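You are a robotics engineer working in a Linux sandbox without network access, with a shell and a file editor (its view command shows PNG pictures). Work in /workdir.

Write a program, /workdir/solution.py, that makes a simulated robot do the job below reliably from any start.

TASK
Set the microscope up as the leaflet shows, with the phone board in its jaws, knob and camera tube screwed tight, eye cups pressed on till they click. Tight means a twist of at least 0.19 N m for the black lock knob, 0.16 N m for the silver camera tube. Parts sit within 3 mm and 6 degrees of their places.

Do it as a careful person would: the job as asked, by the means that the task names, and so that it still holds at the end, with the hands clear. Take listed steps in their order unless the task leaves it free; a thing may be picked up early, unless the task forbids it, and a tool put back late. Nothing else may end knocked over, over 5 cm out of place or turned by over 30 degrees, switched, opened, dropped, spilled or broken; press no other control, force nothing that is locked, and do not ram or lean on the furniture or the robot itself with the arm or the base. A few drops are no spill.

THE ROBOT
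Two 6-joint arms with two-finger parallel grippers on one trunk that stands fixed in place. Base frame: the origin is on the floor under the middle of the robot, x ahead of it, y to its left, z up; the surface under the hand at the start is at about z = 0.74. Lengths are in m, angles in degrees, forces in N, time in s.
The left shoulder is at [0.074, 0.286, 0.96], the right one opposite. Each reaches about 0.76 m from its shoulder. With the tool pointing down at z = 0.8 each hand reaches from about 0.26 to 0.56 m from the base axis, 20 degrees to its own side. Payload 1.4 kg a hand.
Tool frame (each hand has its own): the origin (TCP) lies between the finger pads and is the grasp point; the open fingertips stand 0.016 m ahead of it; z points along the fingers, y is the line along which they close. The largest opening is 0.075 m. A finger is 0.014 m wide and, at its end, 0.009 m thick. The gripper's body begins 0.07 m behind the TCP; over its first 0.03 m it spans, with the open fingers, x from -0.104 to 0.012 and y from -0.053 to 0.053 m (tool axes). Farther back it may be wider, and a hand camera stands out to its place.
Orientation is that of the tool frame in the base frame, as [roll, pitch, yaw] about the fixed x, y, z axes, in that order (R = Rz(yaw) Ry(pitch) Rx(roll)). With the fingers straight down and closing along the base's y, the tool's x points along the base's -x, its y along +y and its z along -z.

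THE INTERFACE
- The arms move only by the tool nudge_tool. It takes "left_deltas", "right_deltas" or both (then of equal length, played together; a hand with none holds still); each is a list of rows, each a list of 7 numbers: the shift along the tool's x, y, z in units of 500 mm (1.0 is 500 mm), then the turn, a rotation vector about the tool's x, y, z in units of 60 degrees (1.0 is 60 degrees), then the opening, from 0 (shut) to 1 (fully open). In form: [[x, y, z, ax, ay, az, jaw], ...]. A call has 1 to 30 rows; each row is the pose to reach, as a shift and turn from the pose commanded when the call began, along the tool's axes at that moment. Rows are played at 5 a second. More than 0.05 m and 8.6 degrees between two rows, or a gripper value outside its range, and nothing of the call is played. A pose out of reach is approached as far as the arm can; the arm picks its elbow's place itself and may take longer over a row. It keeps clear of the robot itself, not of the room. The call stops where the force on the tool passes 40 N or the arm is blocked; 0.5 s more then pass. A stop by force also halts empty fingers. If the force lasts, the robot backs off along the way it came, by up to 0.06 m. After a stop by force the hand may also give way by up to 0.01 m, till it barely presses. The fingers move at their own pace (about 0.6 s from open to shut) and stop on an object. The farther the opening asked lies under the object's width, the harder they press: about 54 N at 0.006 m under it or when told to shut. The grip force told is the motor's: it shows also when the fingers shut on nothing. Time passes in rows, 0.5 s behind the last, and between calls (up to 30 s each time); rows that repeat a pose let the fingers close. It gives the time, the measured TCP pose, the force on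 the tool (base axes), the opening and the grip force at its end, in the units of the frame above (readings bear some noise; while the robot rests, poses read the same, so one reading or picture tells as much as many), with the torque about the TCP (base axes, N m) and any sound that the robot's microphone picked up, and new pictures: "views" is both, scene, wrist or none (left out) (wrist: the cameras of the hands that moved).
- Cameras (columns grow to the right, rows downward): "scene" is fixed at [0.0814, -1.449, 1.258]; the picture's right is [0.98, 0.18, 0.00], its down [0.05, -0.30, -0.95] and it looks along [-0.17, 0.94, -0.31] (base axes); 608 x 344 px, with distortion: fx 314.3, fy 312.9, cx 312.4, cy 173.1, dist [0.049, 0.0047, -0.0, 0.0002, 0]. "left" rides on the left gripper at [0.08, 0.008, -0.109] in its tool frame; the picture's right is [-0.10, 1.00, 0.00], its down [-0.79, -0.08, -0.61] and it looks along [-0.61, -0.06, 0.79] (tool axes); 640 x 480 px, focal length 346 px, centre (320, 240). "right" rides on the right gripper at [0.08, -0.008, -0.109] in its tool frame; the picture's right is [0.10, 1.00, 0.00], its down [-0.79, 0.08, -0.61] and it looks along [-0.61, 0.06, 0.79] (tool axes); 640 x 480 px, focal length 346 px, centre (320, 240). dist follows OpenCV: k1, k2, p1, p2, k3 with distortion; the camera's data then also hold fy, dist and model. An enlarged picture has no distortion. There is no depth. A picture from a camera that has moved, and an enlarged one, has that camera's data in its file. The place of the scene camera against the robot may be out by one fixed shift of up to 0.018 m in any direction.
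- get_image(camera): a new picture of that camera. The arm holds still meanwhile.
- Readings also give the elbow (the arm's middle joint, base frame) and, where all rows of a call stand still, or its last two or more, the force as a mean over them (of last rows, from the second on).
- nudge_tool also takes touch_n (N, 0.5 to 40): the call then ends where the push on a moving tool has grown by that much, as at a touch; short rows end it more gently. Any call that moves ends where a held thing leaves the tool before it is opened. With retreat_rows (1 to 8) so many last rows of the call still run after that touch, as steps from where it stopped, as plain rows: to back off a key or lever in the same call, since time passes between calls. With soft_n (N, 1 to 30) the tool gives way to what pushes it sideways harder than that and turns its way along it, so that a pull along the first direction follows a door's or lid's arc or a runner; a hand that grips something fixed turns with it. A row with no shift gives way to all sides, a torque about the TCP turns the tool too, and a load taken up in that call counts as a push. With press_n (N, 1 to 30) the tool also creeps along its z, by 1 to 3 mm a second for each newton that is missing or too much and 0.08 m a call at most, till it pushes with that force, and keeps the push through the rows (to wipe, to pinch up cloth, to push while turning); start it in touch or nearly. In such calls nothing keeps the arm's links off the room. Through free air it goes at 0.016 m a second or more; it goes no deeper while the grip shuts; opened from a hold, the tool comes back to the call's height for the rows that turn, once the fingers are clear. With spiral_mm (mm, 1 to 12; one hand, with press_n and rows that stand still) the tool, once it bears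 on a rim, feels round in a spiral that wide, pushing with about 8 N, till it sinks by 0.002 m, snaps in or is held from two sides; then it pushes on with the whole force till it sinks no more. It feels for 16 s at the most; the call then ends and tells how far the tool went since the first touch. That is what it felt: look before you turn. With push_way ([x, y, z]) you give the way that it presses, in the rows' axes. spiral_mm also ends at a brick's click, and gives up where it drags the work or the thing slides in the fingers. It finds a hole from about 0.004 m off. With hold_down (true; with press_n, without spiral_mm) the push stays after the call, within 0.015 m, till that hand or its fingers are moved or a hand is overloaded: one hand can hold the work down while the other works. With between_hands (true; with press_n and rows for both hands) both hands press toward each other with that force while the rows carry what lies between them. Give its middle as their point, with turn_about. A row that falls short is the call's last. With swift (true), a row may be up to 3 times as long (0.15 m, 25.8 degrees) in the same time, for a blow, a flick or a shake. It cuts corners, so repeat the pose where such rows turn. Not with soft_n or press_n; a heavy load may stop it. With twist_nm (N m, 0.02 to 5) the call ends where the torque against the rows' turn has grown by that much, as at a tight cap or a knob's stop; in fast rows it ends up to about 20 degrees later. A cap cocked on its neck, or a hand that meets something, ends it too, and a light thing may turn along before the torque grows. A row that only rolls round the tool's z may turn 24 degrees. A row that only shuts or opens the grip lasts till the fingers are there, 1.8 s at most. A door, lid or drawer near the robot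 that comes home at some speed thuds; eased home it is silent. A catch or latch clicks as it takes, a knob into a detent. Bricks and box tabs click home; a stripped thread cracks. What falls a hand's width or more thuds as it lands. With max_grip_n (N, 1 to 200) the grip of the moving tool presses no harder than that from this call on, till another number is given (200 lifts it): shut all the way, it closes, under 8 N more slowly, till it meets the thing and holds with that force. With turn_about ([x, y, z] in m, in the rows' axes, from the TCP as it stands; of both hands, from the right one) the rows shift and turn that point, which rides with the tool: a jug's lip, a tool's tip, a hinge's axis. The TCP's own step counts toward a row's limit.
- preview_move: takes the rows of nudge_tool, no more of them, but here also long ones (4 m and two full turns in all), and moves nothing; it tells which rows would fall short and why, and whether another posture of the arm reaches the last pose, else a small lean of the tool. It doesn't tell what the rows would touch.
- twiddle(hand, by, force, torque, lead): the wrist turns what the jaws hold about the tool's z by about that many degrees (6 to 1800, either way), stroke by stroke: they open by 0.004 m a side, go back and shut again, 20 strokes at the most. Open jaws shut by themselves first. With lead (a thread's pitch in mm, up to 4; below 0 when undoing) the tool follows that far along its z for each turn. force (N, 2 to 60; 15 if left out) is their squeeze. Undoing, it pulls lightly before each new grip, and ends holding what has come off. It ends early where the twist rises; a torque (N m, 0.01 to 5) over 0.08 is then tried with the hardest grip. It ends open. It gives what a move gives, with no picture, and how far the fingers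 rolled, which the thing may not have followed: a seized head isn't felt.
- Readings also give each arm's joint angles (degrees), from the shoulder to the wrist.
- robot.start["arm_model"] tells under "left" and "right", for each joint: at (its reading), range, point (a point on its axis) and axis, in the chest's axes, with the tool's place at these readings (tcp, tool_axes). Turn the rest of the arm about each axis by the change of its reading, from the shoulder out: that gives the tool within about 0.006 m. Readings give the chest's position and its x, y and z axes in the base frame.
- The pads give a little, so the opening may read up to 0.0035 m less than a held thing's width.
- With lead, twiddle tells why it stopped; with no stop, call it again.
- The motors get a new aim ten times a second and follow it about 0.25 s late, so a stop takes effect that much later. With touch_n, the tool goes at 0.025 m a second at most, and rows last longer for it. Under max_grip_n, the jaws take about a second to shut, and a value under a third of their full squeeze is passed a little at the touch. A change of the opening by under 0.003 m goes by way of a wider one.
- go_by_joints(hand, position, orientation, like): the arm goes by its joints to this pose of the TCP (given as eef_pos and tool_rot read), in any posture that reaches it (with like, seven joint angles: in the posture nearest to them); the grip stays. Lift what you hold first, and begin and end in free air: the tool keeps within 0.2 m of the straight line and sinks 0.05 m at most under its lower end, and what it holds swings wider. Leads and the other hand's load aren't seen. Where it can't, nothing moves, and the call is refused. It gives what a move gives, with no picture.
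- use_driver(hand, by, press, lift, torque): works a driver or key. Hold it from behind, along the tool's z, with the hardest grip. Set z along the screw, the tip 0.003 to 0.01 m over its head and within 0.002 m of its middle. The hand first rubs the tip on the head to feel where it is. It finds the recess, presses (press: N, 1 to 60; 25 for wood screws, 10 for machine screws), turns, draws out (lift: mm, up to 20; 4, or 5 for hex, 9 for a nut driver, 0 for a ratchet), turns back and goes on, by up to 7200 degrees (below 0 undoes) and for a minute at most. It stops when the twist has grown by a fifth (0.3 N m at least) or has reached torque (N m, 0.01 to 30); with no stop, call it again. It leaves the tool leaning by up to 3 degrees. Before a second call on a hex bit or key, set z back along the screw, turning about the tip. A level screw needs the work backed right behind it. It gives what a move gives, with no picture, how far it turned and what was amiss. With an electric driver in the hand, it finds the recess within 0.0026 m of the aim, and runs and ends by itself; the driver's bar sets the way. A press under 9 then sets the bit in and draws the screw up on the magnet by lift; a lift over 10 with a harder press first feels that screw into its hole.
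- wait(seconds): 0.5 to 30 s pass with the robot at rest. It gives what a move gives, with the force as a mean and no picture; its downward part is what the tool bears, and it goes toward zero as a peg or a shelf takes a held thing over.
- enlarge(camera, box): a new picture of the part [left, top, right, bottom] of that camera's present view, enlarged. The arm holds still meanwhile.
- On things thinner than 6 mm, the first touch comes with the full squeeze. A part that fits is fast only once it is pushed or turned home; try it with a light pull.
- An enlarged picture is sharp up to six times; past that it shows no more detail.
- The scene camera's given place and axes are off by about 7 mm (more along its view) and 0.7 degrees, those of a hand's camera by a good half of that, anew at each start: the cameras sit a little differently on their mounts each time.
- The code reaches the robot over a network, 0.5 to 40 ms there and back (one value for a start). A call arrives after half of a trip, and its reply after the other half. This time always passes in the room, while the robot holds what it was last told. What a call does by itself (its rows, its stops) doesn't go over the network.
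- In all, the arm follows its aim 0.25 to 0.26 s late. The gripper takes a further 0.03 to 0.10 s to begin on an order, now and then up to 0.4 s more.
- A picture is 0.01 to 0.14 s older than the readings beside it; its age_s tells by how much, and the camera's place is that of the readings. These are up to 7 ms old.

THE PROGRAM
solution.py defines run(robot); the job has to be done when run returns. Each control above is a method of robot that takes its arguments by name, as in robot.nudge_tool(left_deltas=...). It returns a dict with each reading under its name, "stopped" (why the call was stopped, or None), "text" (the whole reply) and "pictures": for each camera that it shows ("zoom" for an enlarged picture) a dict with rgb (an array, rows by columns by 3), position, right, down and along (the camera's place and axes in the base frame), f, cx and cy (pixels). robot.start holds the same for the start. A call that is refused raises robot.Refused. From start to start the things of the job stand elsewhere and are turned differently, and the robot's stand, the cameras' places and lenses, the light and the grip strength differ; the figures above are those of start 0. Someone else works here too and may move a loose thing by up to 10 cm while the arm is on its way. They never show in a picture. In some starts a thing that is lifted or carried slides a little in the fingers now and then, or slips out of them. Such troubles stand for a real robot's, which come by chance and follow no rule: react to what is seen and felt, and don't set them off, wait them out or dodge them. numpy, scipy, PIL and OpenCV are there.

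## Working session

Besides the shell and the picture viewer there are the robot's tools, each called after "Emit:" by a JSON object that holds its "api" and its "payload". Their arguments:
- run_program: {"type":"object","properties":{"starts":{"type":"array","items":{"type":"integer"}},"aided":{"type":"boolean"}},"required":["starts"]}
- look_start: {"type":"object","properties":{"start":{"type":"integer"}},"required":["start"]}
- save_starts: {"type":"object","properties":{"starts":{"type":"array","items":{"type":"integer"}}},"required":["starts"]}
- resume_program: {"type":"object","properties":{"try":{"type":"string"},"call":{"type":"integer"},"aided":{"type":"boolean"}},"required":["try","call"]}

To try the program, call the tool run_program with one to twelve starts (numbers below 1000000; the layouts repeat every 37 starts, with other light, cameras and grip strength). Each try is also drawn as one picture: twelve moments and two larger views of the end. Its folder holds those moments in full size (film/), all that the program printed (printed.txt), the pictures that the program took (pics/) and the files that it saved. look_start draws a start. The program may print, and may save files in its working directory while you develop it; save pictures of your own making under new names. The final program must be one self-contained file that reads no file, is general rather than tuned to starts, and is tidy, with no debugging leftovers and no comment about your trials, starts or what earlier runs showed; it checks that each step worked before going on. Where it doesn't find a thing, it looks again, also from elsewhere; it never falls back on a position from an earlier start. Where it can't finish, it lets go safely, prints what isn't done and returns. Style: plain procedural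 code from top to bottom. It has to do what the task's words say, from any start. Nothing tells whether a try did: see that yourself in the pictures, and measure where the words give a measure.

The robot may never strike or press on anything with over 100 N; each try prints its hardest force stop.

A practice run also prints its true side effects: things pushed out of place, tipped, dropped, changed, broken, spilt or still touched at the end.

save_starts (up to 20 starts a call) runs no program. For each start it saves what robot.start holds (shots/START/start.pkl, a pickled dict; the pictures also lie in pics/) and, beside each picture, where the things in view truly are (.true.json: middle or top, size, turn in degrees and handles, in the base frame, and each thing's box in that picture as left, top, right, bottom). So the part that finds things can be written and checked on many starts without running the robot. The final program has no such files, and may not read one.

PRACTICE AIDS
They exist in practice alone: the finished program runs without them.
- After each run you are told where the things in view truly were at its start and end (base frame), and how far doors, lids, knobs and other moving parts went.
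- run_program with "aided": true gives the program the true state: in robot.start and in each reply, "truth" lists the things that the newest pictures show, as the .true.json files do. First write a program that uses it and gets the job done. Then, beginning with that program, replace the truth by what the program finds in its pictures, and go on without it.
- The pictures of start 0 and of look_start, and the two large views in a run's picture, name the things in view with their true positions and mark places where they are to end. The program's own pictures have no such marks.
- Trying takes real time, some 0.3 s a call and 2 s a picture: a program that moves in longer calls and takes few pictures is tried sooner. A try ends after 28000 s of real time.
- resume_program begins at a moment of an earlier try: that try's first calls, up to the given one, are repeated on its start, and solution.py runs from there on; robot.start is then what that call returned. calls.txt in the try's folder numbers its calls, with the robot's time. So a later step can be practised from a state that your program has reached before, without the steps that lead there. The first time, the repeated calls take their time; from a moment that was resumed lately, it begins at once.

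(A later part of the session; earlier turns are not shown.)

```bash
cd /workdir && wc -l src/*.py dev/*.py && cat src/70_plan.py
```

```text
   164 src/10_math.py
   120 src/20_mesh.py
   118 src/30_parts.py
   104 src/35_kinds.py
   218 src/40_fit.py
   233 src/50_world.py
   349 src/60_search.py
   459 src/70_plan.py
   232 src/80_move.py
   508 src/85_work.py
    69 src/90_run.py
    16 dev/at.py
     4 dev/build.py
    27 dev/c1.py
    30 dev/c2.py
    15 dev/c3.py
    13 dev/c4.py
    15 dev/crop.py
     8 dev/ed.py
    42 dev/ev.py
   104 dev/harness.py
    66 dev/k.py
    30 dev/kin0.py
    27 dev/lay.py
    15 dev/lg.py
    68 dev/lib.py
    32 dev/m1.py
    78 dev/m2.py
    71 dev/m3.py
    46 dev/meas.py
    16 dev/mock.py
    23 dev/sheet.py
    28 dev/show.py
    80 dev/sim.py
    56 dev/survey0.py
    20 dev/top.py
    29 dev/why.py
    86 dev/x1.py
    17 dev/x2.py
    22 dev/x3.py
    22 dev/x4.py
    17 dev/x5.py
  3697 total


# ----------------------------------------------------------------------------------------------
# Planning: room for the arm, ways through the air, grasps, and stops on the way to change the grip
# ----------------------------------------------------------------------------------------------

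OPENING = 0.075
PARK = np.array([-62.0, -38.0, 135.0, 22.0, 90.0, 0.0])
TRUNK = [block(125, 430, 0, 835, "black"), drum(35, 835, 1700, "black", mm(-30))] + \
    [drum(42, 835, 990, "black", mm(48, y)) for y in (300, -300)]
# Balls (link, x, y, z, radius) that enclose the arm, the gripper's body and the camera.
ARM_BALLS = [(1, 0, 0, z, 55) for z in (130, 200, 264)] + [(2, x, 0, 60, 50) for x in (60, 120, 180, 245)] + \
    [(4, 0, 0, z, 42) for z in (0, 35)] + [(6, -44, 0, z, 40) for z in (-130, -105)] + \
    [(6, x, y, -82, 24) for x in (-84, -58, -32, -7) for y in (-38, -13, 13, 38)] + \
    [(6, x, y, -66, 6) for x in (-101, 9) for y in (-54, 54)] + [(6, 80, 0, -114, 28), (6, 50, 0, -122, 20), (6, 20, 0, -125, 20)]
# The room that a finger takes up: at each z of the tool, how far back along x it reaches and how thick it is.
FINGER_STEPS = ((16.3, -7, 7), (10, -7, 8), (4.6, -36, 9), (-4, -36, 9), (-13.3, -51, 15), (-23, -51, 16), (-33.7, -74, 21), (-48, -88, 22), (-60, -88, 22))
# Where the fingers may close on a thing: a pose between them whose y is the line of closing, the width and a price.
ACROSS = turn("z", 90)
GRIPS = {
    "plate": [(mm(z=8), 56, 0)],
    "jaw": [(mm(-3, 0, 19), 46, 0), (mm(z=15.5) @ ACROSS, 20, 0.2), (mm(-3, 0, 23) @ ACROSS, 14, 0.6)],
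    "board": [(mm(-2, 0, 1.5), 36, 0)],
    "lamp": [(mm(z=z) @ line, 18, 0) for z in (38, 29) for line in (mm(), ACROSS)] + [(LAMP_HEAD @ mm(z=-7), 16, 0.8)],
    "column": [(mm(z=z) @ line, width, price) for z, price in ((122, 0), (85, 0.2)) for line, width in ((mm(), 24), (ACROSS, 30))],
    "sleeve": [(mm(z=36), 40, 0), (mm(z=36) @ ACROSS, 46, 0)],
    "arm": [(mm(z=38), 40.2, 0), (mm(0, -38, 10) @ ACROSS, 30, 0.3)],
    "knob": [(mm(z=13), 36.6, 0)],
    "body": [(mm(0, y, z) @ ACROSS, 56, 0.025 * y) for y, z in ((0, 72), (10, 72), (22, 72), (29, 76))],
    "tube": [(mm(z=21), 33.8, 0)],
    "camera": [(mm(z=41), 42, 0)],
    "eyepiece": [(mm(z=38), 30, 0)],
    "cup": [(mm(z=11), 34, 0)],
}
BACK_OFF = 0.045
NEVER = 1e3
# A way to have a thing at a station: with which hand and grasp, whether that is the present hold, and if its room is checked.
LINK = np.dtype([("stop", int), ("hand", int), ("grasp", int), ("tool", float, (4, 4)), ("width", float), ("opening", float),
                 ("price", float), ("held", bool), ("skewed", bool), ("sure", bool)])


def reading_for(world, hand, tools):
    """The joint readings at which the tool truly has these poses."""
    q = joints_for(hand, inverse(seat_of(world, hand)) @ tools)
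    return q - joint_errors(world, hand, np.median(q.reshape(-1, 6), 0))


def frames_at(world, hand, q):
    """The true frames of the links and the tool at these joint readings."""
    return seat_of(world, hand) @ np.array(link_frames(hand, q + joint_errors(world, hand, np.median(q.reshape(-1, 6), 0))))


def held_by(world, hand):
    return next((thing for thing in world["things"] if thing["on"] == hand), None)


def loose_width(width):
    return np.minimum(width + 0.016, OPENING)


@functools.cache
def finger_points():
    """Points on the skin of the shut fingers, and to which side each goes as they open."""
    points = np.array([(x, y, z) for z, back, thick in FINGER_STEPS for y in (0.6, thick)
                       for x in np.linspace(back, 6.5, int((6.5 - back) / 15) + 2)]) * MM
    return np.vstack([points, points * [1, -1, 1]]), np.repeat([[0, 0.5, 0], [0, -0.5, 0]], len(points), 0)


def hand_balls(widths):
    """Centres in the tool's frame and radii of all that moves with the tool, at each of these openings."""
    points, sides = finger_points()
    balls = np.array([b[1:] for b in ARM_BALLS if b[0] == 6]) * MM
    centres = np.vstack([points, balls[:, :3]]) + np.reshape(widths, (-1, 1, 1)) * np.vstack([sides, 0 * balls[:, :3]])
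    return centres, np.r_[np.clip(-0.06 * points[:, 2], 0, 0.003), balls[:, 3] + 0.003]


def arm_balls(frames, widths, carried=None):
    """Centres in the base frame and radii for the whole arm, with points of a carried thing, in many postures."""
    centres, radii = hand_balls(widths)
    links = [b for b in ARM_BALLS if b[0] < 6]
    parts = [apply(frames[b[0]], np.array([b[1:4]]) * MM) for b in links] + [apply(frames[6], centres)]
    radii = np.r_[[b[4] * MM + 0.005 for b in links], radii]
    if carried is not None:
        parts.append(apply(frames[6], carried))
        radii = np.r_[radii, np.zeros(len(carried))]
    return np.concatenate(parts, 1), radii


def trunk_room(hand, q, widths):
    """How far the hand keeps out of the zone round the trunk that the robot does not let it enter."""
    frames = np.array(link_frames(hand, q))
    room, some = np.full(len(q), 0.1), np.flatnonzero(frames[6, :, 0, 3] < 0.4)
    centres, radii = hand_balls(np.broadcast_to(widths, len(q))[some])
    distances = solid_distance({"solids": [piece["solid"] for piece in TRUNK]}, apply(frames[6, some], centres))
    room[some] = (distances - np.maximum(radii + 0.032, 0.042)).min(1, initial=0.1)
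    return room


def room_at(world, hand, q, widths, without=None, carried=None, far=0.04, other_at=PARK):
    """How far the arm keeps from everything in each of many postures, up to far."""
    centres, radii = arm_balls(frames_at(world, hand, q), widths, carried)
    spots, sizes = centres.reshape(-1, 3), np.tile(radii, len(q))
    room = np.minimum(spots[:, 2] - world["floor"] - sizes, far)
    low, high = np.float32(spots.T - sizes - far), np.float32(spots.T + sizes + far)

    def within(points, margin=0.0):
        (x0, y0, _), (x1, y1, z1) = np.float32(points.min(0) - margin), np.float32(points.max(0) + margin)
        return np.flatnonzero((low[2] < z1) & (high[0] > x0) & (low[0] < x1) & (high[1] > y0) & (low[1] < y1))

    others, other_radii = arm_balls(frames_at(world, HANDS[hand == "left"], other_at[None]), OPENING)
    near = within(others[0], 0.11)
    for centre, size in zip(others[0, other_radii > 0.03], other_radii[other_radii > 0.03]) if len(near) else ():
        room[near] = np.minimum(room[near], norm(spots[near] - centre) - sizes[near] - size - 0.05)
    for thing in present(world):
        if thing is not without and thing["on"] not in HANDS:
            at, shape = place_of(world, thing), thing["shape"]
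            near = within(apply(at, shape["corners"]))
            if len(near):
                room[near] = np.minimum(room[near], solid_distance(shape, apply(inverse(at), spots[near])) - sizes[near])
    trunk = trunk_room(hand, q, widths)
    return np.minimum(room.reshape(len(q), -1).min(1), np.where(trunk > 0, 3 * trunk, trunk))


def carried_points(world, hand):
    thing = held_by(world, hand)
    return thing and apply(thing["at"], thing["shape"]["skin"][:150])


def rows_between(hand, a, b, step=0.03, angle=6.5):
    """Postures on the straight line in joint space from one posture to another, a row's length apart."""
    tools = forward(hand, np.linspace(a, b, 13))
    steps = inverse(tools[:-1]) @ tools[1:]
    count = 12 * max(norm(steps[:, :3, 3]).max() / step, angle_of(steps).max() / angle)
    return np.linspace(a, b, int(count) + 2)[1:]


def find_route(world, hand, goal):
    """Rows from the present posture to the goal by way of two raised postures, with as much room as can be had."""
    start, width, carried = world[hand]["read"], world[hand]["width"], carried_points(world, hand)
    width = max(width, world[hand]["jaw"] * OPENING)
    room_for = functools.partial(room_at, world, hand, widths=width, carried=carried, other_at=world[HANDS[hand == "left"]]["read"])
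    ends = room_for(np.array([start, goal]))
    tips = forward(hand, np.array([start, goal]))[:, :3, 3]

    def leg(a, b):
        if np.abs(a - b).max() < 0.01:
            return 0.0
        q = rows_between(hand, a, b, 0.012, 4)
        gone = norm(forward(hand, q)[:, None, :3, 3] - tips)
        room = room_for(q)
        wanted = np.minimum((ends - 0.002 + 0.25 * gone).min(1), 0.035)
        return len(q) + 4e3 * max((wanted - room).max(), 0) + NEVER * (room < np.minimum(wanted, 0.008) - 0.003).any()

    usual = np.array([(0, -up, fold, up - fold, 0, 0) for up, fold in
                      ((0, 0), (5, 0), (12, 0), (25, 0), (40, 15), (65, 30), (0, -15), (-10, -40))])
    varied = np.random.default_rng(0).normal([0, -8, -18, 10, 0, 0], [12, 14, 18, 20, 15, 25], (32, 6))
    best = (NEVER, None)
    for lifts in (usual, np.vstack([usual, varied])):
        outs, ins = (np.clip(q + lifts, np.minimum(JOINT_LOW + 4, q), np.maximum(JOINT_HIGH - 4, q)) for q in (start, goal))
        firsts, lasts = [leg(start, q) for q in outs], [leg(q, goal) for q in ins]
        for least, i, j in sorted((firsts[i] + lasts[j], i, j) for i in range(len(lifts)) for j in range(len(lifts)))[:150]:
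            if least + len(rows_between(hand, outs[i], ins[j], 0.012, 4)) < best[0]:
                best = min(best, (least + leg(outs[i], ins[j]), [start, outs[i], ins[j], goal]), key=lambda pair: pair[0])
        if best[1]:
            return np.vstack([goal[None][:0]] + [rows_between(hand, a, b) for a, b in zip(best[1], best[1][1:]) if np.abs(a - b).max() > 0.01])
    return None


def own_room(shape, tools, openings, backs):
    """How far the hand keeps from a thing at tool poses in the thing's frame, and so far back from them."""
    centres, radii = hand_balls(openings)
    radii[:len(finger_points()[0])] = 0
    return np.min([(solid_distance(shape, apply(tools @ shift(z=-back), centres)) - radii).min(1) for back in backs], 0)


@functools.cache
def grasps_of(kind):
    """Tool poses in a thing's frame at which the hand can hold it, with their widths and prices."""
    tools, widths, prices = [], [], []
    for grip, width, price in GRIPS[kind]:
        for flip in (0, 180)[:1 + (KINDS[kind][1] == 1)]:
            for short, extra in ((0, 0), (5, 0.15), (9, 0.4), (11.5, 0.7), (13.5, 1.2)):
                tools.append(grip @ turn("z", flip) @ turn("y", np.arange(0, 360, 7.5)) @ mm(z=-short))
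                widths += [width * MM] * 48
                prices += [price + extra] * 48
    tools, widths, prices = np.concatenate(tools), np.array(widths), np.array(prices)
    room = own_room(shape_of(kind), tools, loose_width(widths), (0, 0.015, 0.03))
    free = (own_room(shape_of(kind), tools, widths, [0]) > 0) & (room > 0.0035)
    return tools[free], widths[free], (prices + np.maximum(1.4 - 200 * room, 0))[free]


def station(at, host=None, travel=0.0, way=UP, toll=0.0, twist=0):
    """A place to leave a thing: its pose, what it goes into, how deep, the way out, a price, and a turn due there."""
    return {"at": at, "host": host, "travel": travel, "way": way, "toll": toll, "twist": twist}


def posture_price(world, hand, tools, mass, least_slack):
    """A price for tool poses by how near they bring the arm to its limits and how far they lean under this load."""
    q = reading_for(world, hand, tools)
    slack = slack_of(q)
    price = 3 / np.maximum(slack, 0.5) + 0.6 * (1 + tools[..., 2, 2]) + 0.012 * np.maximum(55 - q[..., 2], 0)
    strain = mass * norm(tools[..., :2, 2])
    price += 10 * strain ** 2 + NEVER * (strain > 0.46)
    for failed in world[hand]["failures"]:
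        price += 5 * np.exp(-(norm(q - failed) / 12) ** 2) + np.exp(-(norm(q - failed) / 40) ** 2)
    return np.where(slack > least_slack, price, NEVER)


def within_reach(world, thing, **fields):
    """Makes links of these tool poses, for each hand those that it can reach."""
    links, found = np.zeros(len(fields["tool"]), LINK), []
    for name, values in fields.items():
        links[name] = values
    for h, hand in enumerate(HANDS):
        some = links[norm(links["tool"][:, :3, 3] - shoulder_of(hand)[:3, 3]) < 0.8]
        if len(some):
            some["hand"] = h
            some["price"] += posture_price(world, hand, some["tool"], KINDS[thing["kind"]][2], np.where(some["held"], 1.5, 3.5))
            found.append(some[some["price"] < NEVER])
    return found


def links_at(world, thing, stops, first, grasps, widths):
    """All ways in which a hand can reach the thing at the stations from the first on, if only the table were there."""
    if len(stops) == first:
        return []
    poses = np.array([stop["at"] for stop in stops[first:]])[:, None] @ likenesses(thing["kind"])
    levels, which = np.unique(poses[..., 2, :].reshape(-1, 4).round(4), axis=0, return_inverse=True)
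    heights = np.einsum("li,gij->lgj", levels, grasps)
    centres, radii = hand_balls(widths + 0.008)
    lowest = (np.einsum("lgi,gbi->lgb", heights[..., :3], centres) - radii).min(2) + heights[..., 3]
    spot, grasp = np.nonzero(((lowest > TABLE - 0.002) & (heights[..., 2] < 0.2))[which.ravel()])
    stop, width = first + spot // poses.shape[1], widths[grasp]
    hosted = np.array([each["host"] is not None for each in stops])[stop]
    return within_reach(world, thing, stop=stop, grasp=grasp, tool=poses.reshape(-1, 4, 4)[spot] @ grasps[grasp], width=width,
                        opening=np.where(hosted, width + 0.008, loose_width(width)),
                        held=(thing["on"] in HANDS) & (grasp == len(grasps) - 1))


def over_table(tools, widths):
    """Whether the hand clears the table at these tool poses."""
    centres, radii = hand_balls(0)
    spread = np.r_[np.ones(len(finger_points()[0])), np.zeros(len(radii) - len(finger_points()[0]))] * np.sign(centres[0, :, 1])
    lowest = tools[:, 2, :3] @ centres[0].T + np.outer(tools[:, 2, 1] * widths / 2, spread) - radii
    return lowest.min(1) + tools[:, 2, 3] > TABLE + 0.0015


def skewed_links(world, thing, grasps, widths, count=40000):
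    """Ways to take a thing that lies awkwardly: the fingers come a little aside or askew, and square it as they shut."""
    shape, at, rng = thing["shape"], place_of(world, thing), np.random.default_rng(0)
    squares = likenesses(thing["kind"])[:, None] @ grasps
    spot, grasp = rng.choice(np.argwhere((at @ squares)[..., 2, 2] < -0.5), count).T
    skews = rng.uniform(-1, 1, (3, count)) * rng.uniform(0.3, 1, (3, count))
    aside, lean, spin = skews * np.array([5, 6, 6] if thing["sunk"] else [5, 28, 35])[:, None]
    tools = at @ squares[spot, grasp] @ mm(aside, 0, 8) @ turn("x", lean) @ turn("z", spin) @ mm(z=-8)
    free = over_table(tools, widths[grasp] + 0.008)
    links = np.concatenate([np.zeros(0, LINK)] + within_reach(world, thing, grasp=grasp[free], tool=tools[free], width=widths[grasp[free]],
                                                              price=3 + 3 * (skews[:, free] ** 2).sum(0), skewed=True))
    links = links[rng.permutation(len(links))[:5000]]
    tools, margin = inverse(at) @ links["tool"], rng.uniform(3, 6, len(links))
    x, y, z = np.moveaxis(apply(inverse(tools), shape["skin"]), -1, 0) / MM
    between = (z < 19) & (x < 9) & (x > np.interp(z, *np.array(FINGER_STEPS)[::-1, :2].T) - 3)
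    low, high = y.min(1, initial=0, where=between), y.max(1, initial=0, where=between)
    tools = tools @ mm(y=(low + high) / 2)
    links["tool"], links["opening"] = at @ tools, np.maximum((high - low) * MM, links["width"]) + 2 * margin * MM
    links["price"] += 6 / margin
    return links[(links["opening"] <= OPENING) & (own_room(shape, tools, links["opening"], (0, 0.015)) > 0.0025)]


def room_prices(world, thing, hand, stops, links):
    """Prices for how tight it is for the hand to come to these links' poses, to grip or let go, and to leave."""
    outs = np.array([stops[k]["way"] * (stops[k]["travel"] + 0.02) for k in links["stop"]])
    twists = np.array([stops[k]["twist"] for k in links["stop"]])
    tools, widths, wide, lenience = links["tool"], links["width"], links["opening"], 0.002 * links["held"]
    moves = [(tools, wide, 0.0015), (tools, widths - 0.0015, 0.0012), (pose(None, outs) @ tools, widths, 0.005),
             (tools @ shift(z=-BACK_OFF), wide, 0.005)]
    if twists.any():
        seats = np.array([stops[k]["at"] for k in links["stop"]])
        moves.append((seats @ turn("z", -twists) @ inverse(seats) @ tools, wide, 0.0015))
    prices = np.zeros(len(links))
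    for poses, openings, least in moves:
        some = np.flatnonzero(prices < NEVER)
        if len(some):
            q = reading_for(world, hand, poses[some])
            room = room_at(world, hand, q, openings[some], thing, far=0.012) + lenience[some]
            prices[some] += np.where((room > least) & (slack_of(q) > 2 - 600 * lenience[some]), 0.002 / np.maximum(room, 0.001) - 1 / 6, NEVER)
    return np.maximum(prices, 0)


def room_round(world, thing, points):
    """How far points are from all things on the bench but this one."""
    room = np.full(points.shape[:-1], 0.15)
    for other in present(world):
        if other is not thing and other["on"] not in HANDS:
            room = np.minimum(room, solid_distance(other["shape"], apply(inverse(place_of(world, other)), points.reshape(-1, 3))).reshape(room.shape))
    return room


def unease(places):
    """How awkward places are for the arms: near the trunk, or far from both shoulders."""
    reach = np.minimum(*(norm(places[..., :2] - shoulder_of(hand)[:2, 3]) for hand in HANDS))
    return np.maximum(0.33 - places[..., 0], 0) + np.maximum(reach - 0.44, 0)


def free_spots(world, thing, count):
    """Roomy and handy places on the table, and some on the tray."""
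    spots = np.stack(np.meshgrid(np.arange(0.26, 0.62, 0.015), np.arange(-0.56, 0.48, 0.015), [TABLE + 0.003]), -1).reshape(-1, 3)
    radius, room, chosen = thing["shape"]["radius"], room_round(world, thing, spots), []
    worth = np.where(room > 0.5 * radius + 0.012, np.minimum(room, radius + 0.05) - 0.4 * unease(spots), -np.inf)
    while len(chosen) < count and worth.max() > -1:
        chosen.append([*spots[worth.argmax(), :2], TABLE])
        worth[norm(spots - chosen[-1]) < 0.08] = -np.inf
    on_tray = [(x, y, 21) for x in (-50, 50) for y in (-42, 44)] if radius < 0.055 else [(0, -40, 21), (0, 40, 21)]
    return chosen + [spot for tray in present(world, "tray") for spot in apply(tray["at"], np.array(on_tray) * MM)]


def resting_stations(world, thing, count=7):
    """Where a thing can be set down to take it anew: on free table, on the tray or in one of its holes."""
    kind, shape, stops = thing["kind"], thing["shape"], []
    spins, spots = turn("z", np.arange(0, 360 / KINDS[kind][1], 30)), free_spots(world, thing, count)
    for rest, firmness in zip(*rest_poses(kind)):
        if spots and (kind in TOP_HEAVY or rest[2, 2] > 0.999):
            poses = (pose(None, spots)[:, None] @ spins @ rest).reshape(-1, 4, 4)
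            room = room_round(world, thing, apply(shift(z=0.007) @ poses, shape["skin"][:80])).min(1)
            stops += [station(at, toll=2 + 10 / (firmness + 2) + 0.5 * (at[2, 3] - rest[2, 3] > TABLE + 0.01)) for at in poses[room > 0.005]]
    for tray in present(world, "tray"):
        for kinds, at, _, foot in TRAY_HOLES:
            seat = tray["at"] @ mm(*at, foot + 5)
            if kind in kinds and kind == "lamp" and room_round(world, thing, apply(seat, [[0, 0, 0.04], [0, 0, 0.06]])).min() > 0.025:
                stops += [station(seat @ turn("z", spin), tray, (16 - foot) * MM, toll=4.5) for spin in (0, 90, 180, 270)]
    return stops


def without_parts(world, *kept):
    """The world as it would be if the loose parts, but for these, were not there."""
    return dict(world, things=[t for t in world["things"] if t["fitted"] or t["kind"] not in GRIPS or any(t is k for k in kept)])


def least_prices(links, holds, at_stops, at_holds, tolls, grip_prices):
    """Spreads prices from stations to holds and from holds to stations; tolls are due on the way through either."""
    for _ in range(5):
        np.minimum.at(at_holds, holds, (at_stops + tolls)[links["stop"]] + links["price"])
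        np.minimum.at(at_stops, links["stop"], (at_holds + grip_prices)[holds] + links["price"])
    return at_stops, at_holds


def cheapest_chain(world, thing, stops, ends, links, grip_prices, pushy):
    """The cheapest chain of stations and holds that leads to one of the stations 1 to ends.

    Only links that may matter are checked for room. Gives the links that are left, those of the chain and its price."""
    held, prices, batch = thing["on"] in HANDS, np.tile(grip_prices, 2), 60
    tolls = np.array([stop["toll"] * (k > ends) for k, stop in enumerate(stops)])
    while True:
        k, holds = links["stop"], links["hand"] * len(grip_prices) + links["grasp"]
        from_stops, from_holds, to_stops, to_holds = (np.full(n, NEVER) for n in (len(stops), len(prices)) * 2)
        from_stops[0], from_holds[holds[links["held"]]], to_stops[1:1 + ends] = NEVER * held, 0, 0
        least_prices(links, holds, from_stops, from_holds, tolls, prices)
        least_prices(links, holds, to_stops, to_holds, tolls, prices)
        taking, leaving = from_stops[k] + to_holds[holds], from_holds[holds] + to_stops[k]
        totals = links["price"] + tolls[k] + prices[holds] + np.minimum(taking, leaving)
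        order = np.argsort(totals)[:(totals < NEVER).sum()]
        starts = order[links["held"][order] if held else k[order] == 0]
        if not len(starts):
            return links, None, NEVER
        chain = np.r_[starts[0], np.flatnonzero(totals < totals[starts[0]] + 1e-6)]
        if links["sure"][chain].all():
            return links, links[chain], totals[starts[0]]
        unsure, batch = order[~links["sure"][order]], min(2 * batch, 1000)
        unsure = np.r_[unsure[k[unsure] <= ends][:batch], unsure[k[unsure] > ends][:batch // 2]]
        for h, hand in enumerate(HANDS):
            if len(some := unsure[links["hand"][unsure] == h]):
                extra = room_prices(world, thing, hand, stops, links[some])
                if pushy and (extra >= NEVER).any():
                    extra[extra >= NEVER] = 8 + room_prices(without_parts(world), thing, hand, stops, links[some[extra >= NEVER]])
                links["price"][some] += extra
        links["sure"][unsure] = True
        links = links[links["price"] < NEVER]


def next_move(world, thing, goals, pushy=False):
    """What to do next to bring a thing to one of the goals: hand, station, tool pose and so on, or None.

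    Stops on the way, and then skewed grips, are thought of only if there is no good way without them.
    A pushy plan takes it that loose parts can be moved out of its way."""
    grasps, widths, grip_prices = grasps_of(thing["kind"])
    held = thing["on"] in HANDS
    if held:
        grasps, widths, grip_prices = np.vstack([grasps, inverse(thing["at"])[None]]), np.r_[widths, thing["width"]], np.r_[grip_prices, 0]
    stops, links = [station(place_of(world, thing), travel=thing["sunk"])] + goals, np.zeros(0, LINK)
    for stage, good_enough in enumerate((5, 17, NEVER)):
        first = len(stops) * stage
        if stage == 1:
            stops += resting_stations(world, thing)
        if stage < 2:
            links = np.concatenate([links, *links_at(world, thing, stops, max(first, held), grasps, widths)])
        elif not held:
            links = np.concatenate([links, skewed_links(world, thing, grasps, widths)])
        links = links[~links["held"] | (links["hand"] == (thing["on"] == "right"))]
        links, chain, price = cheapest_chain(world, thing, stops, len(goals), links, grip_prices, pushy)
        if price < good_enough + 9 * pushy and chain is not None:
            link = chain[0]
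            squares = stops[link["stop"]]["at"] @ likenesses(thing["kind"]) @ grasps[link["grasp"]]
            return {"hand": HANDS[link["hand"]], "station": stops[link["stop"]], "price": price, "chain": chain, "stops": stops,
                    "square": squares[angle_of(inverse(link["tool"]) @ squares).argmin()],
                    **{name: link[name] for name in ("tool", "width", "opening", "skewed")}}
    return None


def best_shove(world, thing, count=2500):
    """A hand, a tool pose and a shift with which the shut fingers push a thing to a better place; or None."""
    shape, at, rng = thing["shape"], place_of(world, thing), world["dice"]
    points, centre = apply(at, shape["skin"][:120]), apply(at, shape["centre"])
    ways = (turn("z", np.arange(0, 360, 15.0))[:, None, :3, 0] * np.array([[0.025], [0.045], [0.07]])).reshape(-1, 3)
    paths = shift(*np.moveaxis(ways[:, None] * np.linspace(0, 1, 5)[:, None], -1, 0))
    room = room_round(world, thing, apply(paths, points + 0.004 * UP))
    gain = np.minimum(room[:, -1], 0.045).mean(1) - 0.5 * unease(centre + ways) + rng.normal(0, 0.003, len(ways))
    room = room.min(2)
    free = (room.min(1) > np.minimum(room[:, 0], 0.002) - 0.002) & (centre[0] + ways[:, 0] > min(centre[0] - 0.003, 0.28))
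    for way in ways[free][np.argsort(-gain[free])[:12]]:
        rotations = turn("z", rng.uniform(0, 360, count)) @ turn("y", 180 - rng.uniform(0, 45, count)) @ turn("z", rng.uniform(0, 360, count))
        touched = points[rng.integers(len(points), size=count)]
        height = np.maximum(touched[:, 2] - 0.005, points[:, 2].min() + 0.005)
        tips = np.c_[touched[:, :2] - np.outer(rng.uniform(0.009, 0.02, count), unit(way)[:2]), np.minimum(height, points[:, 2].min() + 0.02)]
        tools = pose(None, tips) @ rotations @ mm(z=-14)
        gap, bite = (own_room(shape, inverse(at) @ pose(None, step) @ tools, 0, [0]) for step in (0 * way, 0.01 * unit(way)))
        above = own_room(shape, inverse(at) @ shift(z=0.012) @ tools, 0, [0])
        tools = tools[(gap > 0.003) & (above > 0.003) & (bite < -0.002) & over_table(tools, 0)]
        off_centre = np.abs(np.cross(apply(tools, [0, 0, 0.012]) - centre, unit(way))[:, 2])
        options = []
        for hand in HANDS if len(tools) else ():
            prices = 100 * off_centre
            for step, least in ((0 * way, 0.002), (0.04 * UP, 0.008), (0.5 * way, 0.001), (way, 0.001), (way + 0.04 * UP, 0.005)):
                if len(some := np.flatnonzero(prices < NEVER)):
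                    poses = pose(None, step) @ tools[some]
                    blocked = room_at(world, hand, reading_for(world, hand, poses), 0.0, thing, far=0.01) < least
                    prices[some] += posture_price(world, hand, poses, 0, 3) / 4 + NEVER * (blocked | (slack_of(reading_for(world, hand, poses)) < 3))
            options.append((prices.min(), hand, tools[prices.argmin()]))
        if options and (best := min(options, key=lambda option: option[0]))[0] < NEVER:
            return *best[1:], way
    return None


def bearing(hand, place):
    way = place - shoulder_of(hand)[:3, 3]
    return np.degrees(np.arctan2(way[1], way[0]))


def viewpoints(world, hand, target, distance, azimuth=None, tilt=20.0, roll=0.0):
    """Postures that show a point above the fingers in the hand's picture, the nearest to the wish first."""
    mount = mount_of(world, hand)
    azimuth = bearing(hand, target) if azimuth is None else azimuth
    far, around, lean, spin = (v.ravel() for v in np.meshgrid([1, 0.88, 0.76, 1.15], np.arange(-60, 61, 20.0),
                                                              np.arange(-10, 66, 5.0), [-40, -20, 0, 20, 40]))
    cameras = pose(None, target) @ turn("z", azimuth + around) @ \
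        turn("y", 180 - lean) @ turn("z", 90 + roll + spin) @ shift(z=-distance * far) @ turn("x", -20)
    q = reading_for(world, hand, cameras @ inverse(mount))
    price = 8 * np.abs(1 - far) + np.abs(around) / 40 + np.abs(lean - tilt) / 20 + np.abs(spin) / 40
    q = q[np.argsort(price)]
    return q[slack_of(q) > 3][:120]
```

```bash
cd /workdir && cat src/80_move.py
```

```text
# ----------------------------------------------------------------------------------------------
# Moving: rows are worked out in joint space, with the joints' friction and sag made up for
# ----------------------------------------------------------------------------------------------

SOFTNESS = np.array([0.75, 0.75, 0.75, 5.2, 5.4, 5.7])  # degrees that each joint yields to a N m


class Trouble(Exception):
    """A step did not go as it should."""


def hear(world, reply):
    world["clicked"] |= any(sound in str(reply.get("heard")) for sound in ("snap", "click"))
    for hand in HANDS:
        note_joints(world, hand, joints_for(hand, tool_read(reply, hand)))
        world[hand].update(width=reply[hand + "_width"], torque=np.array(reply[hand + "_wrist_torque"]))
    return reply


def sag_of(world, hand, q):
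    """By how many degrees the load in the hand pulls the joints down."""
    return SOFTNESS * (weight_torques(hand, q, world[hand]["load"]) - weight_torques(hand, q)) + world[hand]["droop"]


def lag_of(world, hand, q):
    """By how many degrees the joints trail their aims; their friction grows with the weight that they bear."""
    torques = np.abs(weight_torques(hand, q, world[hand]["load"]))
    return world[hand]["lag"] + np.array([0, 0.09, 0.1, 0, 0, 0]) * torques


def play(world, hand, aims, **options):
    """Sends the arm through these joint aims, one to a row; gives the last reply."""
    arm = world[hand]
    aims = np.vstack([arm["aim"], np.clip(np.vstack([*aims]), JOINT_LOW - [40, 0, 20, 0, 12, 0], JOINT_HIGH + [40, 0, 0, 0, 12, 0])])
    steps = inverse(forward(hand, aims[:-1])) @ forward(hand, aims[1:])
    pieces = np.int32(np.maximum(norm(steps[:, :3, 3]) / 0.046, angle_of(steps) / 8.2)) + 1
    aims = np.vstack([np.linspace(a, b, n + 1)[1:] for a, b, n in zip(aims, aims[1:], pieces)])
    while len(aims):
        steps = inverse(forward(hand, arm["aim"])) @ forward(hand, aims[:30])
        count = max(1, int(np.cumprod(angle_of(steps) < 150).sum()))
        rows = np.c_[steps[:, :3, 3] / 0.5, Rotation.from_matrix(steps[:, :3, :3]).as_rotvec(degrees=True) / 60,
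                     np.full(len(steps), arm["jaw"])]
        reply = hear(world, world["robot"].nudge_tool(**{hand + "_deltas": rows[:count].tolist()}, **options))
        if reply["stopped"]:
            for each in HANDS:
                world[each].update(aim=world[each]["read"] - sag_of(world, each, world[each]["read"]), adrift=True)
            break
        arm["aim"], aims = aims[count - 1], aims[count:]
    return reply


def jump(world, hand, q):
    """An absolute move to a posture near by. It sets the arm's aim anew, which is not known after a stop."""
    arm = world[hand]
    aim = q - sag_of(world, hand, q)
    tool = forward(hand, aim)
    try:
        hear(world, world["robot"].go_by_joints(
            hand=hand, position=tool[:3, 3].tolist(), like=np.insert(aim, 2, 0).tolist(),
            orientation=Rotation.from_matrix(tool[:3, :3]).as_euler("xyz", degrees=True).tolist()))
        arm.update(aim=aim, adrift=False)
    except world["robot"].Refused:
        pass


def set_jaws(world, hand, width, **options):
    world[hand]["jaw"] = float(np.clip(width / OPENING, 0, 1))
    return play(world, hand, [world[hand]["aim"]] * 4, **options)


def travel(world, hand, goal):
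    """Goes through free air to a posture, once the other arm is out of the way."""
    arm, other = world[hand], HANDS[hand == "left"]
    if goal is not PARK and np.abs(world[other]["read"] - PARK).max() > 5:
        travel(world, other, PARK)
        world[other]["adrift"] = True
    for attempt in range(3):
        rows = find_route(world, hand, goal)
        if rows is None:
            break
        if arm["adrift"] and len(rows):
            skipped = min(3 * attempt, len(rows) - 1)
            jump(world, hand, rows[skipped] if skipped else arm["read"])
            rows = rows[skipped:]
        rows = np.vstack([arm["read"], rows])
        if len(rows) > 3:
            rows = np.vstack([rows[0], 0.65 * rows[0] + 0.35 * rows[1], rows[1:-1], 0.35 * rows[-2] + 0.65 * rows[-1], rows[-1]])
        ahead = np.diff(rows, axis=0)
        aims = rows[1:] + lag_of(world, hand, goal) * np.clip(ahead / 0.1, -1, 1) * 0.7 - [sag_of(world, hand, q) for q in rows[1:]]
        if len(aims):
            play(world, hand, aims)
        if not arm["adrift"]:
            learn_droop(arm, goal, 1)
            if np.abs(arm["read"] - goal).max() < 3:
                return
        arm["adrift"] = True
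    arm["failures"].append(goal)
    raise Trouble("the arm found no free way")


def run_up(lag, aim, way):
    """Rows that back the joints off and bring them to their aim at a steady pace, which friction upsets least."""
    pace = np.array([0.2, 0.5, 0.5, 0.5, 0.5, 0.5])
    return [aim - way * back for back in [2 * lag + 3.2 * pace] * 2 + [2 * pace, pace, 0]]


def learn_lag(arm, goal, way):
    """After a move through free air: joints that fell short of their goal trail more than was thought."""
    if arm["load"][0] < 0.15:
        arm["lag"] += 0.12 * np.clip(way * (goal - arm["read"]), -0.5, 0.5)
    learn_droop(arm, goal, np.abs(way))


def learn_droop(arm, goal, moved):
    """With a heavy load, what these joints missed their goal by is mostly its doing."""
    mass = arm["load"][0]
    arm["droop"] = np.clip(arm["droop"] + min(mass, 0.5) * moved * (arm["read"] - goal), -4 * mass, 4 * mass)


def leaning_readings(world, hand, tools):
    """The joint readings for tool poses; where the wrist cannot bend far enough, the tool leans about its tip."""
    for _ in range(12):
        q = reading_for(world, hand, tools)
        excess = np.maximum(q[:, 3] - JOINT_HIGH[3] + 1, 0)
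        if excess.max() < 0.3:
            break
        axis = link_frames(hand, q[-1])[3][:3, 1]
        tools = pose(turn(axis, -0.3 * np.minimum(excess, 10))[:, :3, :3] @ tools[:, :3, :3], tools[:, :3, 3])
    return q


def follow(world, hand, tools, from_afar=False, **options):
    """Takes the tool truly through these poses, a row to each after the first."""
    arm, q = world[hand], leaning_readings(world, hand, tools)
    ways = np.sign(np.diff(q, axis=0)) * (np.ptp(q, axis=0) > 0.12)
    sag, lag = sag_of(world, hand, q[-1]), lag_of(world, hand, q[-1])
    lead = [q[0] + ways[0] * lag - sag]
    if from_afar:
        ways = np.where(ways == 0, 1, ways)
        lead = run_up(lag, q[0] + ways[0] * lag - sag, ways[0])
    lead = list(rows_between(hand, arm["aim"], lead[0], 0.02, 5)) + lead[1:]
    reply = play(world, hand, lead + list(q[1:] + ways * lag - sag), **options)
    if from_afar and not arm["load"][0]:
        learn_lag(arm, q[-1], ways[-1])
    return reply


def glide(world, hand, start, end, pace=0.006, from_afar=False, **options):
    """A straight move of the tool at so many metres a row, which slows down at its end."""
    twist = to_twist(inverse(start) @ end)
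    step = 1 / max(norm(twist[:3]) / pace, np.degrees(norm(twist[3:])) / 3, 1)
    slow = min(step, 0.55 / (np.ptp(reading_for(world, hand, np.array([start, end])), axis=0).max() + 1e-6))
    parts = np.r_[np.linspace(0, 1 - 2 * slow, int(1 / step) + 2), 1 - slow, 1] if slow < 0.25 else np.linspace(0, 1, int(1 / slow) + 2)
    return follow(world, hand, np.array([start @ from_twist(twist * part) for part in parts]), from_afar, **options)


def trim(world, hand, tool):
    """Moves the joints that are farthest from where they should be for this pose."""
    arm = world[hand]
    off = reading_for(world, hand, tool) - arm["read"]
    aim = arm["read"] + (off + np.sign(off) * lag_of(world, hand, arm["read"])) * (np.abs(off) > 0.2) - sag_of(world, hand, arm["read"])
    play(world, hand, [aim - 0.6 * off, aim])


def press(world, hand, touching, point, force):
    """From this posture, in which the tool or its load touches something, presses on a point with a force (N)."""
    torques = np.r_[force, np.cross(point, force)] @ joint_motions(hand, touching)[0]
    aim = touching + SOFTNESS * torques + np.clip(torques / 0.3, -1, 1) * lag_of(world, hand, touching)
    play(world, hand, np.linspace(world[hand]["aim"], aim - sag_of(world, hand, touching), 4)[1:])


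def withdraw(world, hand, way, pace=0.008):
    """A straight move from where the tool stands by this shift in the base frame."""
    tool = tool_of(world, hand)
    return glide(world, hand, tool, pose(None, way) @ tool, pace)


def line_up(world, hand, tool, corners, way, play_left):
    """Sets the other joints so that the shoulder alone will bring these points of the tool to their places.

    Gives the shoulder's reading for that and by how much the points will then miss across the way."""
    arm = world[hand]
    goal = reading_for(world, hand, tool)
    points = apply(tool, corners)
    motions = np.radians(joint_motions(hand, goal)[0])
    slopes = motions[:3] + np.cross(motions[3:].T, points[:, None]).transpose(0, 2, 1)
    centre = slopes.mean(0)
    sides = np.where(np.linalg.solve(motions, np.r_[-way, 0, 0, 0]) < 0, -1.0, 1.0)
    for attempt in range(9):
        off = arm["read"] - goal
        off[1] = 0
        off[1] = -(way @ centre @ off) / (way @ centre[:, 1])
        misses = slopes @ off
        miss = norm(misses - np.outer(misses @ way, way)).max()
        allowed = play_left * (1 + attempt / 8)
        if (miss < allowed and np.abs(off[3:]).max() < 0.8) or attempt == 8:
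            return goal[1] + off[1], miss
        swing = norm(np.moveaxis(slopes - centre, 2, 0)).max(1) * np.abs(off)
        redo = np.r_[[False] * 3, ((swing > 0.5 * allowed) | (np.abs(off) > 0.6))[3:]]
        wrist = off[3:] * ~redo[3:]
        wanted = goal + np.r_[-np.linalg.solve(centre[:, :3], centre[:, 3:] @ wrist), wrist]
        redo[[0, 2]] = np.abs(arm["read"] - wanted)[[0, 2]] * norm(centre.T)[[0, 2]] > 0.35 * allowed
        redo[0] |= not redo.any()
        lag = lag_of(world, hand, goal)
        aim = np.where(redo, wanted + sides * lag, arm["read"]) - sag_of(world, hand, goal)
        play(world, hand, run_up(lag, aim, sides * redo))
        learn_lag(arm, wanted, sides * redo)


def take_view(world, hand):
    arm = world[hand]
    reply = play(world, hand, [arm["aim"]] * 2, views="wrist")
    return dict(make_view(reply["pictures"][hand], camera_of(world, hand)), hand=hand, width=arm["width"], q=arm["read"])


def view_from(world, hand, postures):
    """A list with a picture from the first of these postures that the arm gets to; it is empty if there is none."""
    if len(postures):
        postures = postures[room_at(world, hand, postures, world[hand]["width"], carried=carried_points(world, hand)) > 0.03]
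    for q in postures[:2]:
        try:
            travel(world, hand, q)
            return [take_view(world, hand)]
        except Trouble:
            continue
    return []


def view_of(world, hand, target, *wish):
    return view_from(world, hand, viewpoints(world, hand, target, *wish))
```

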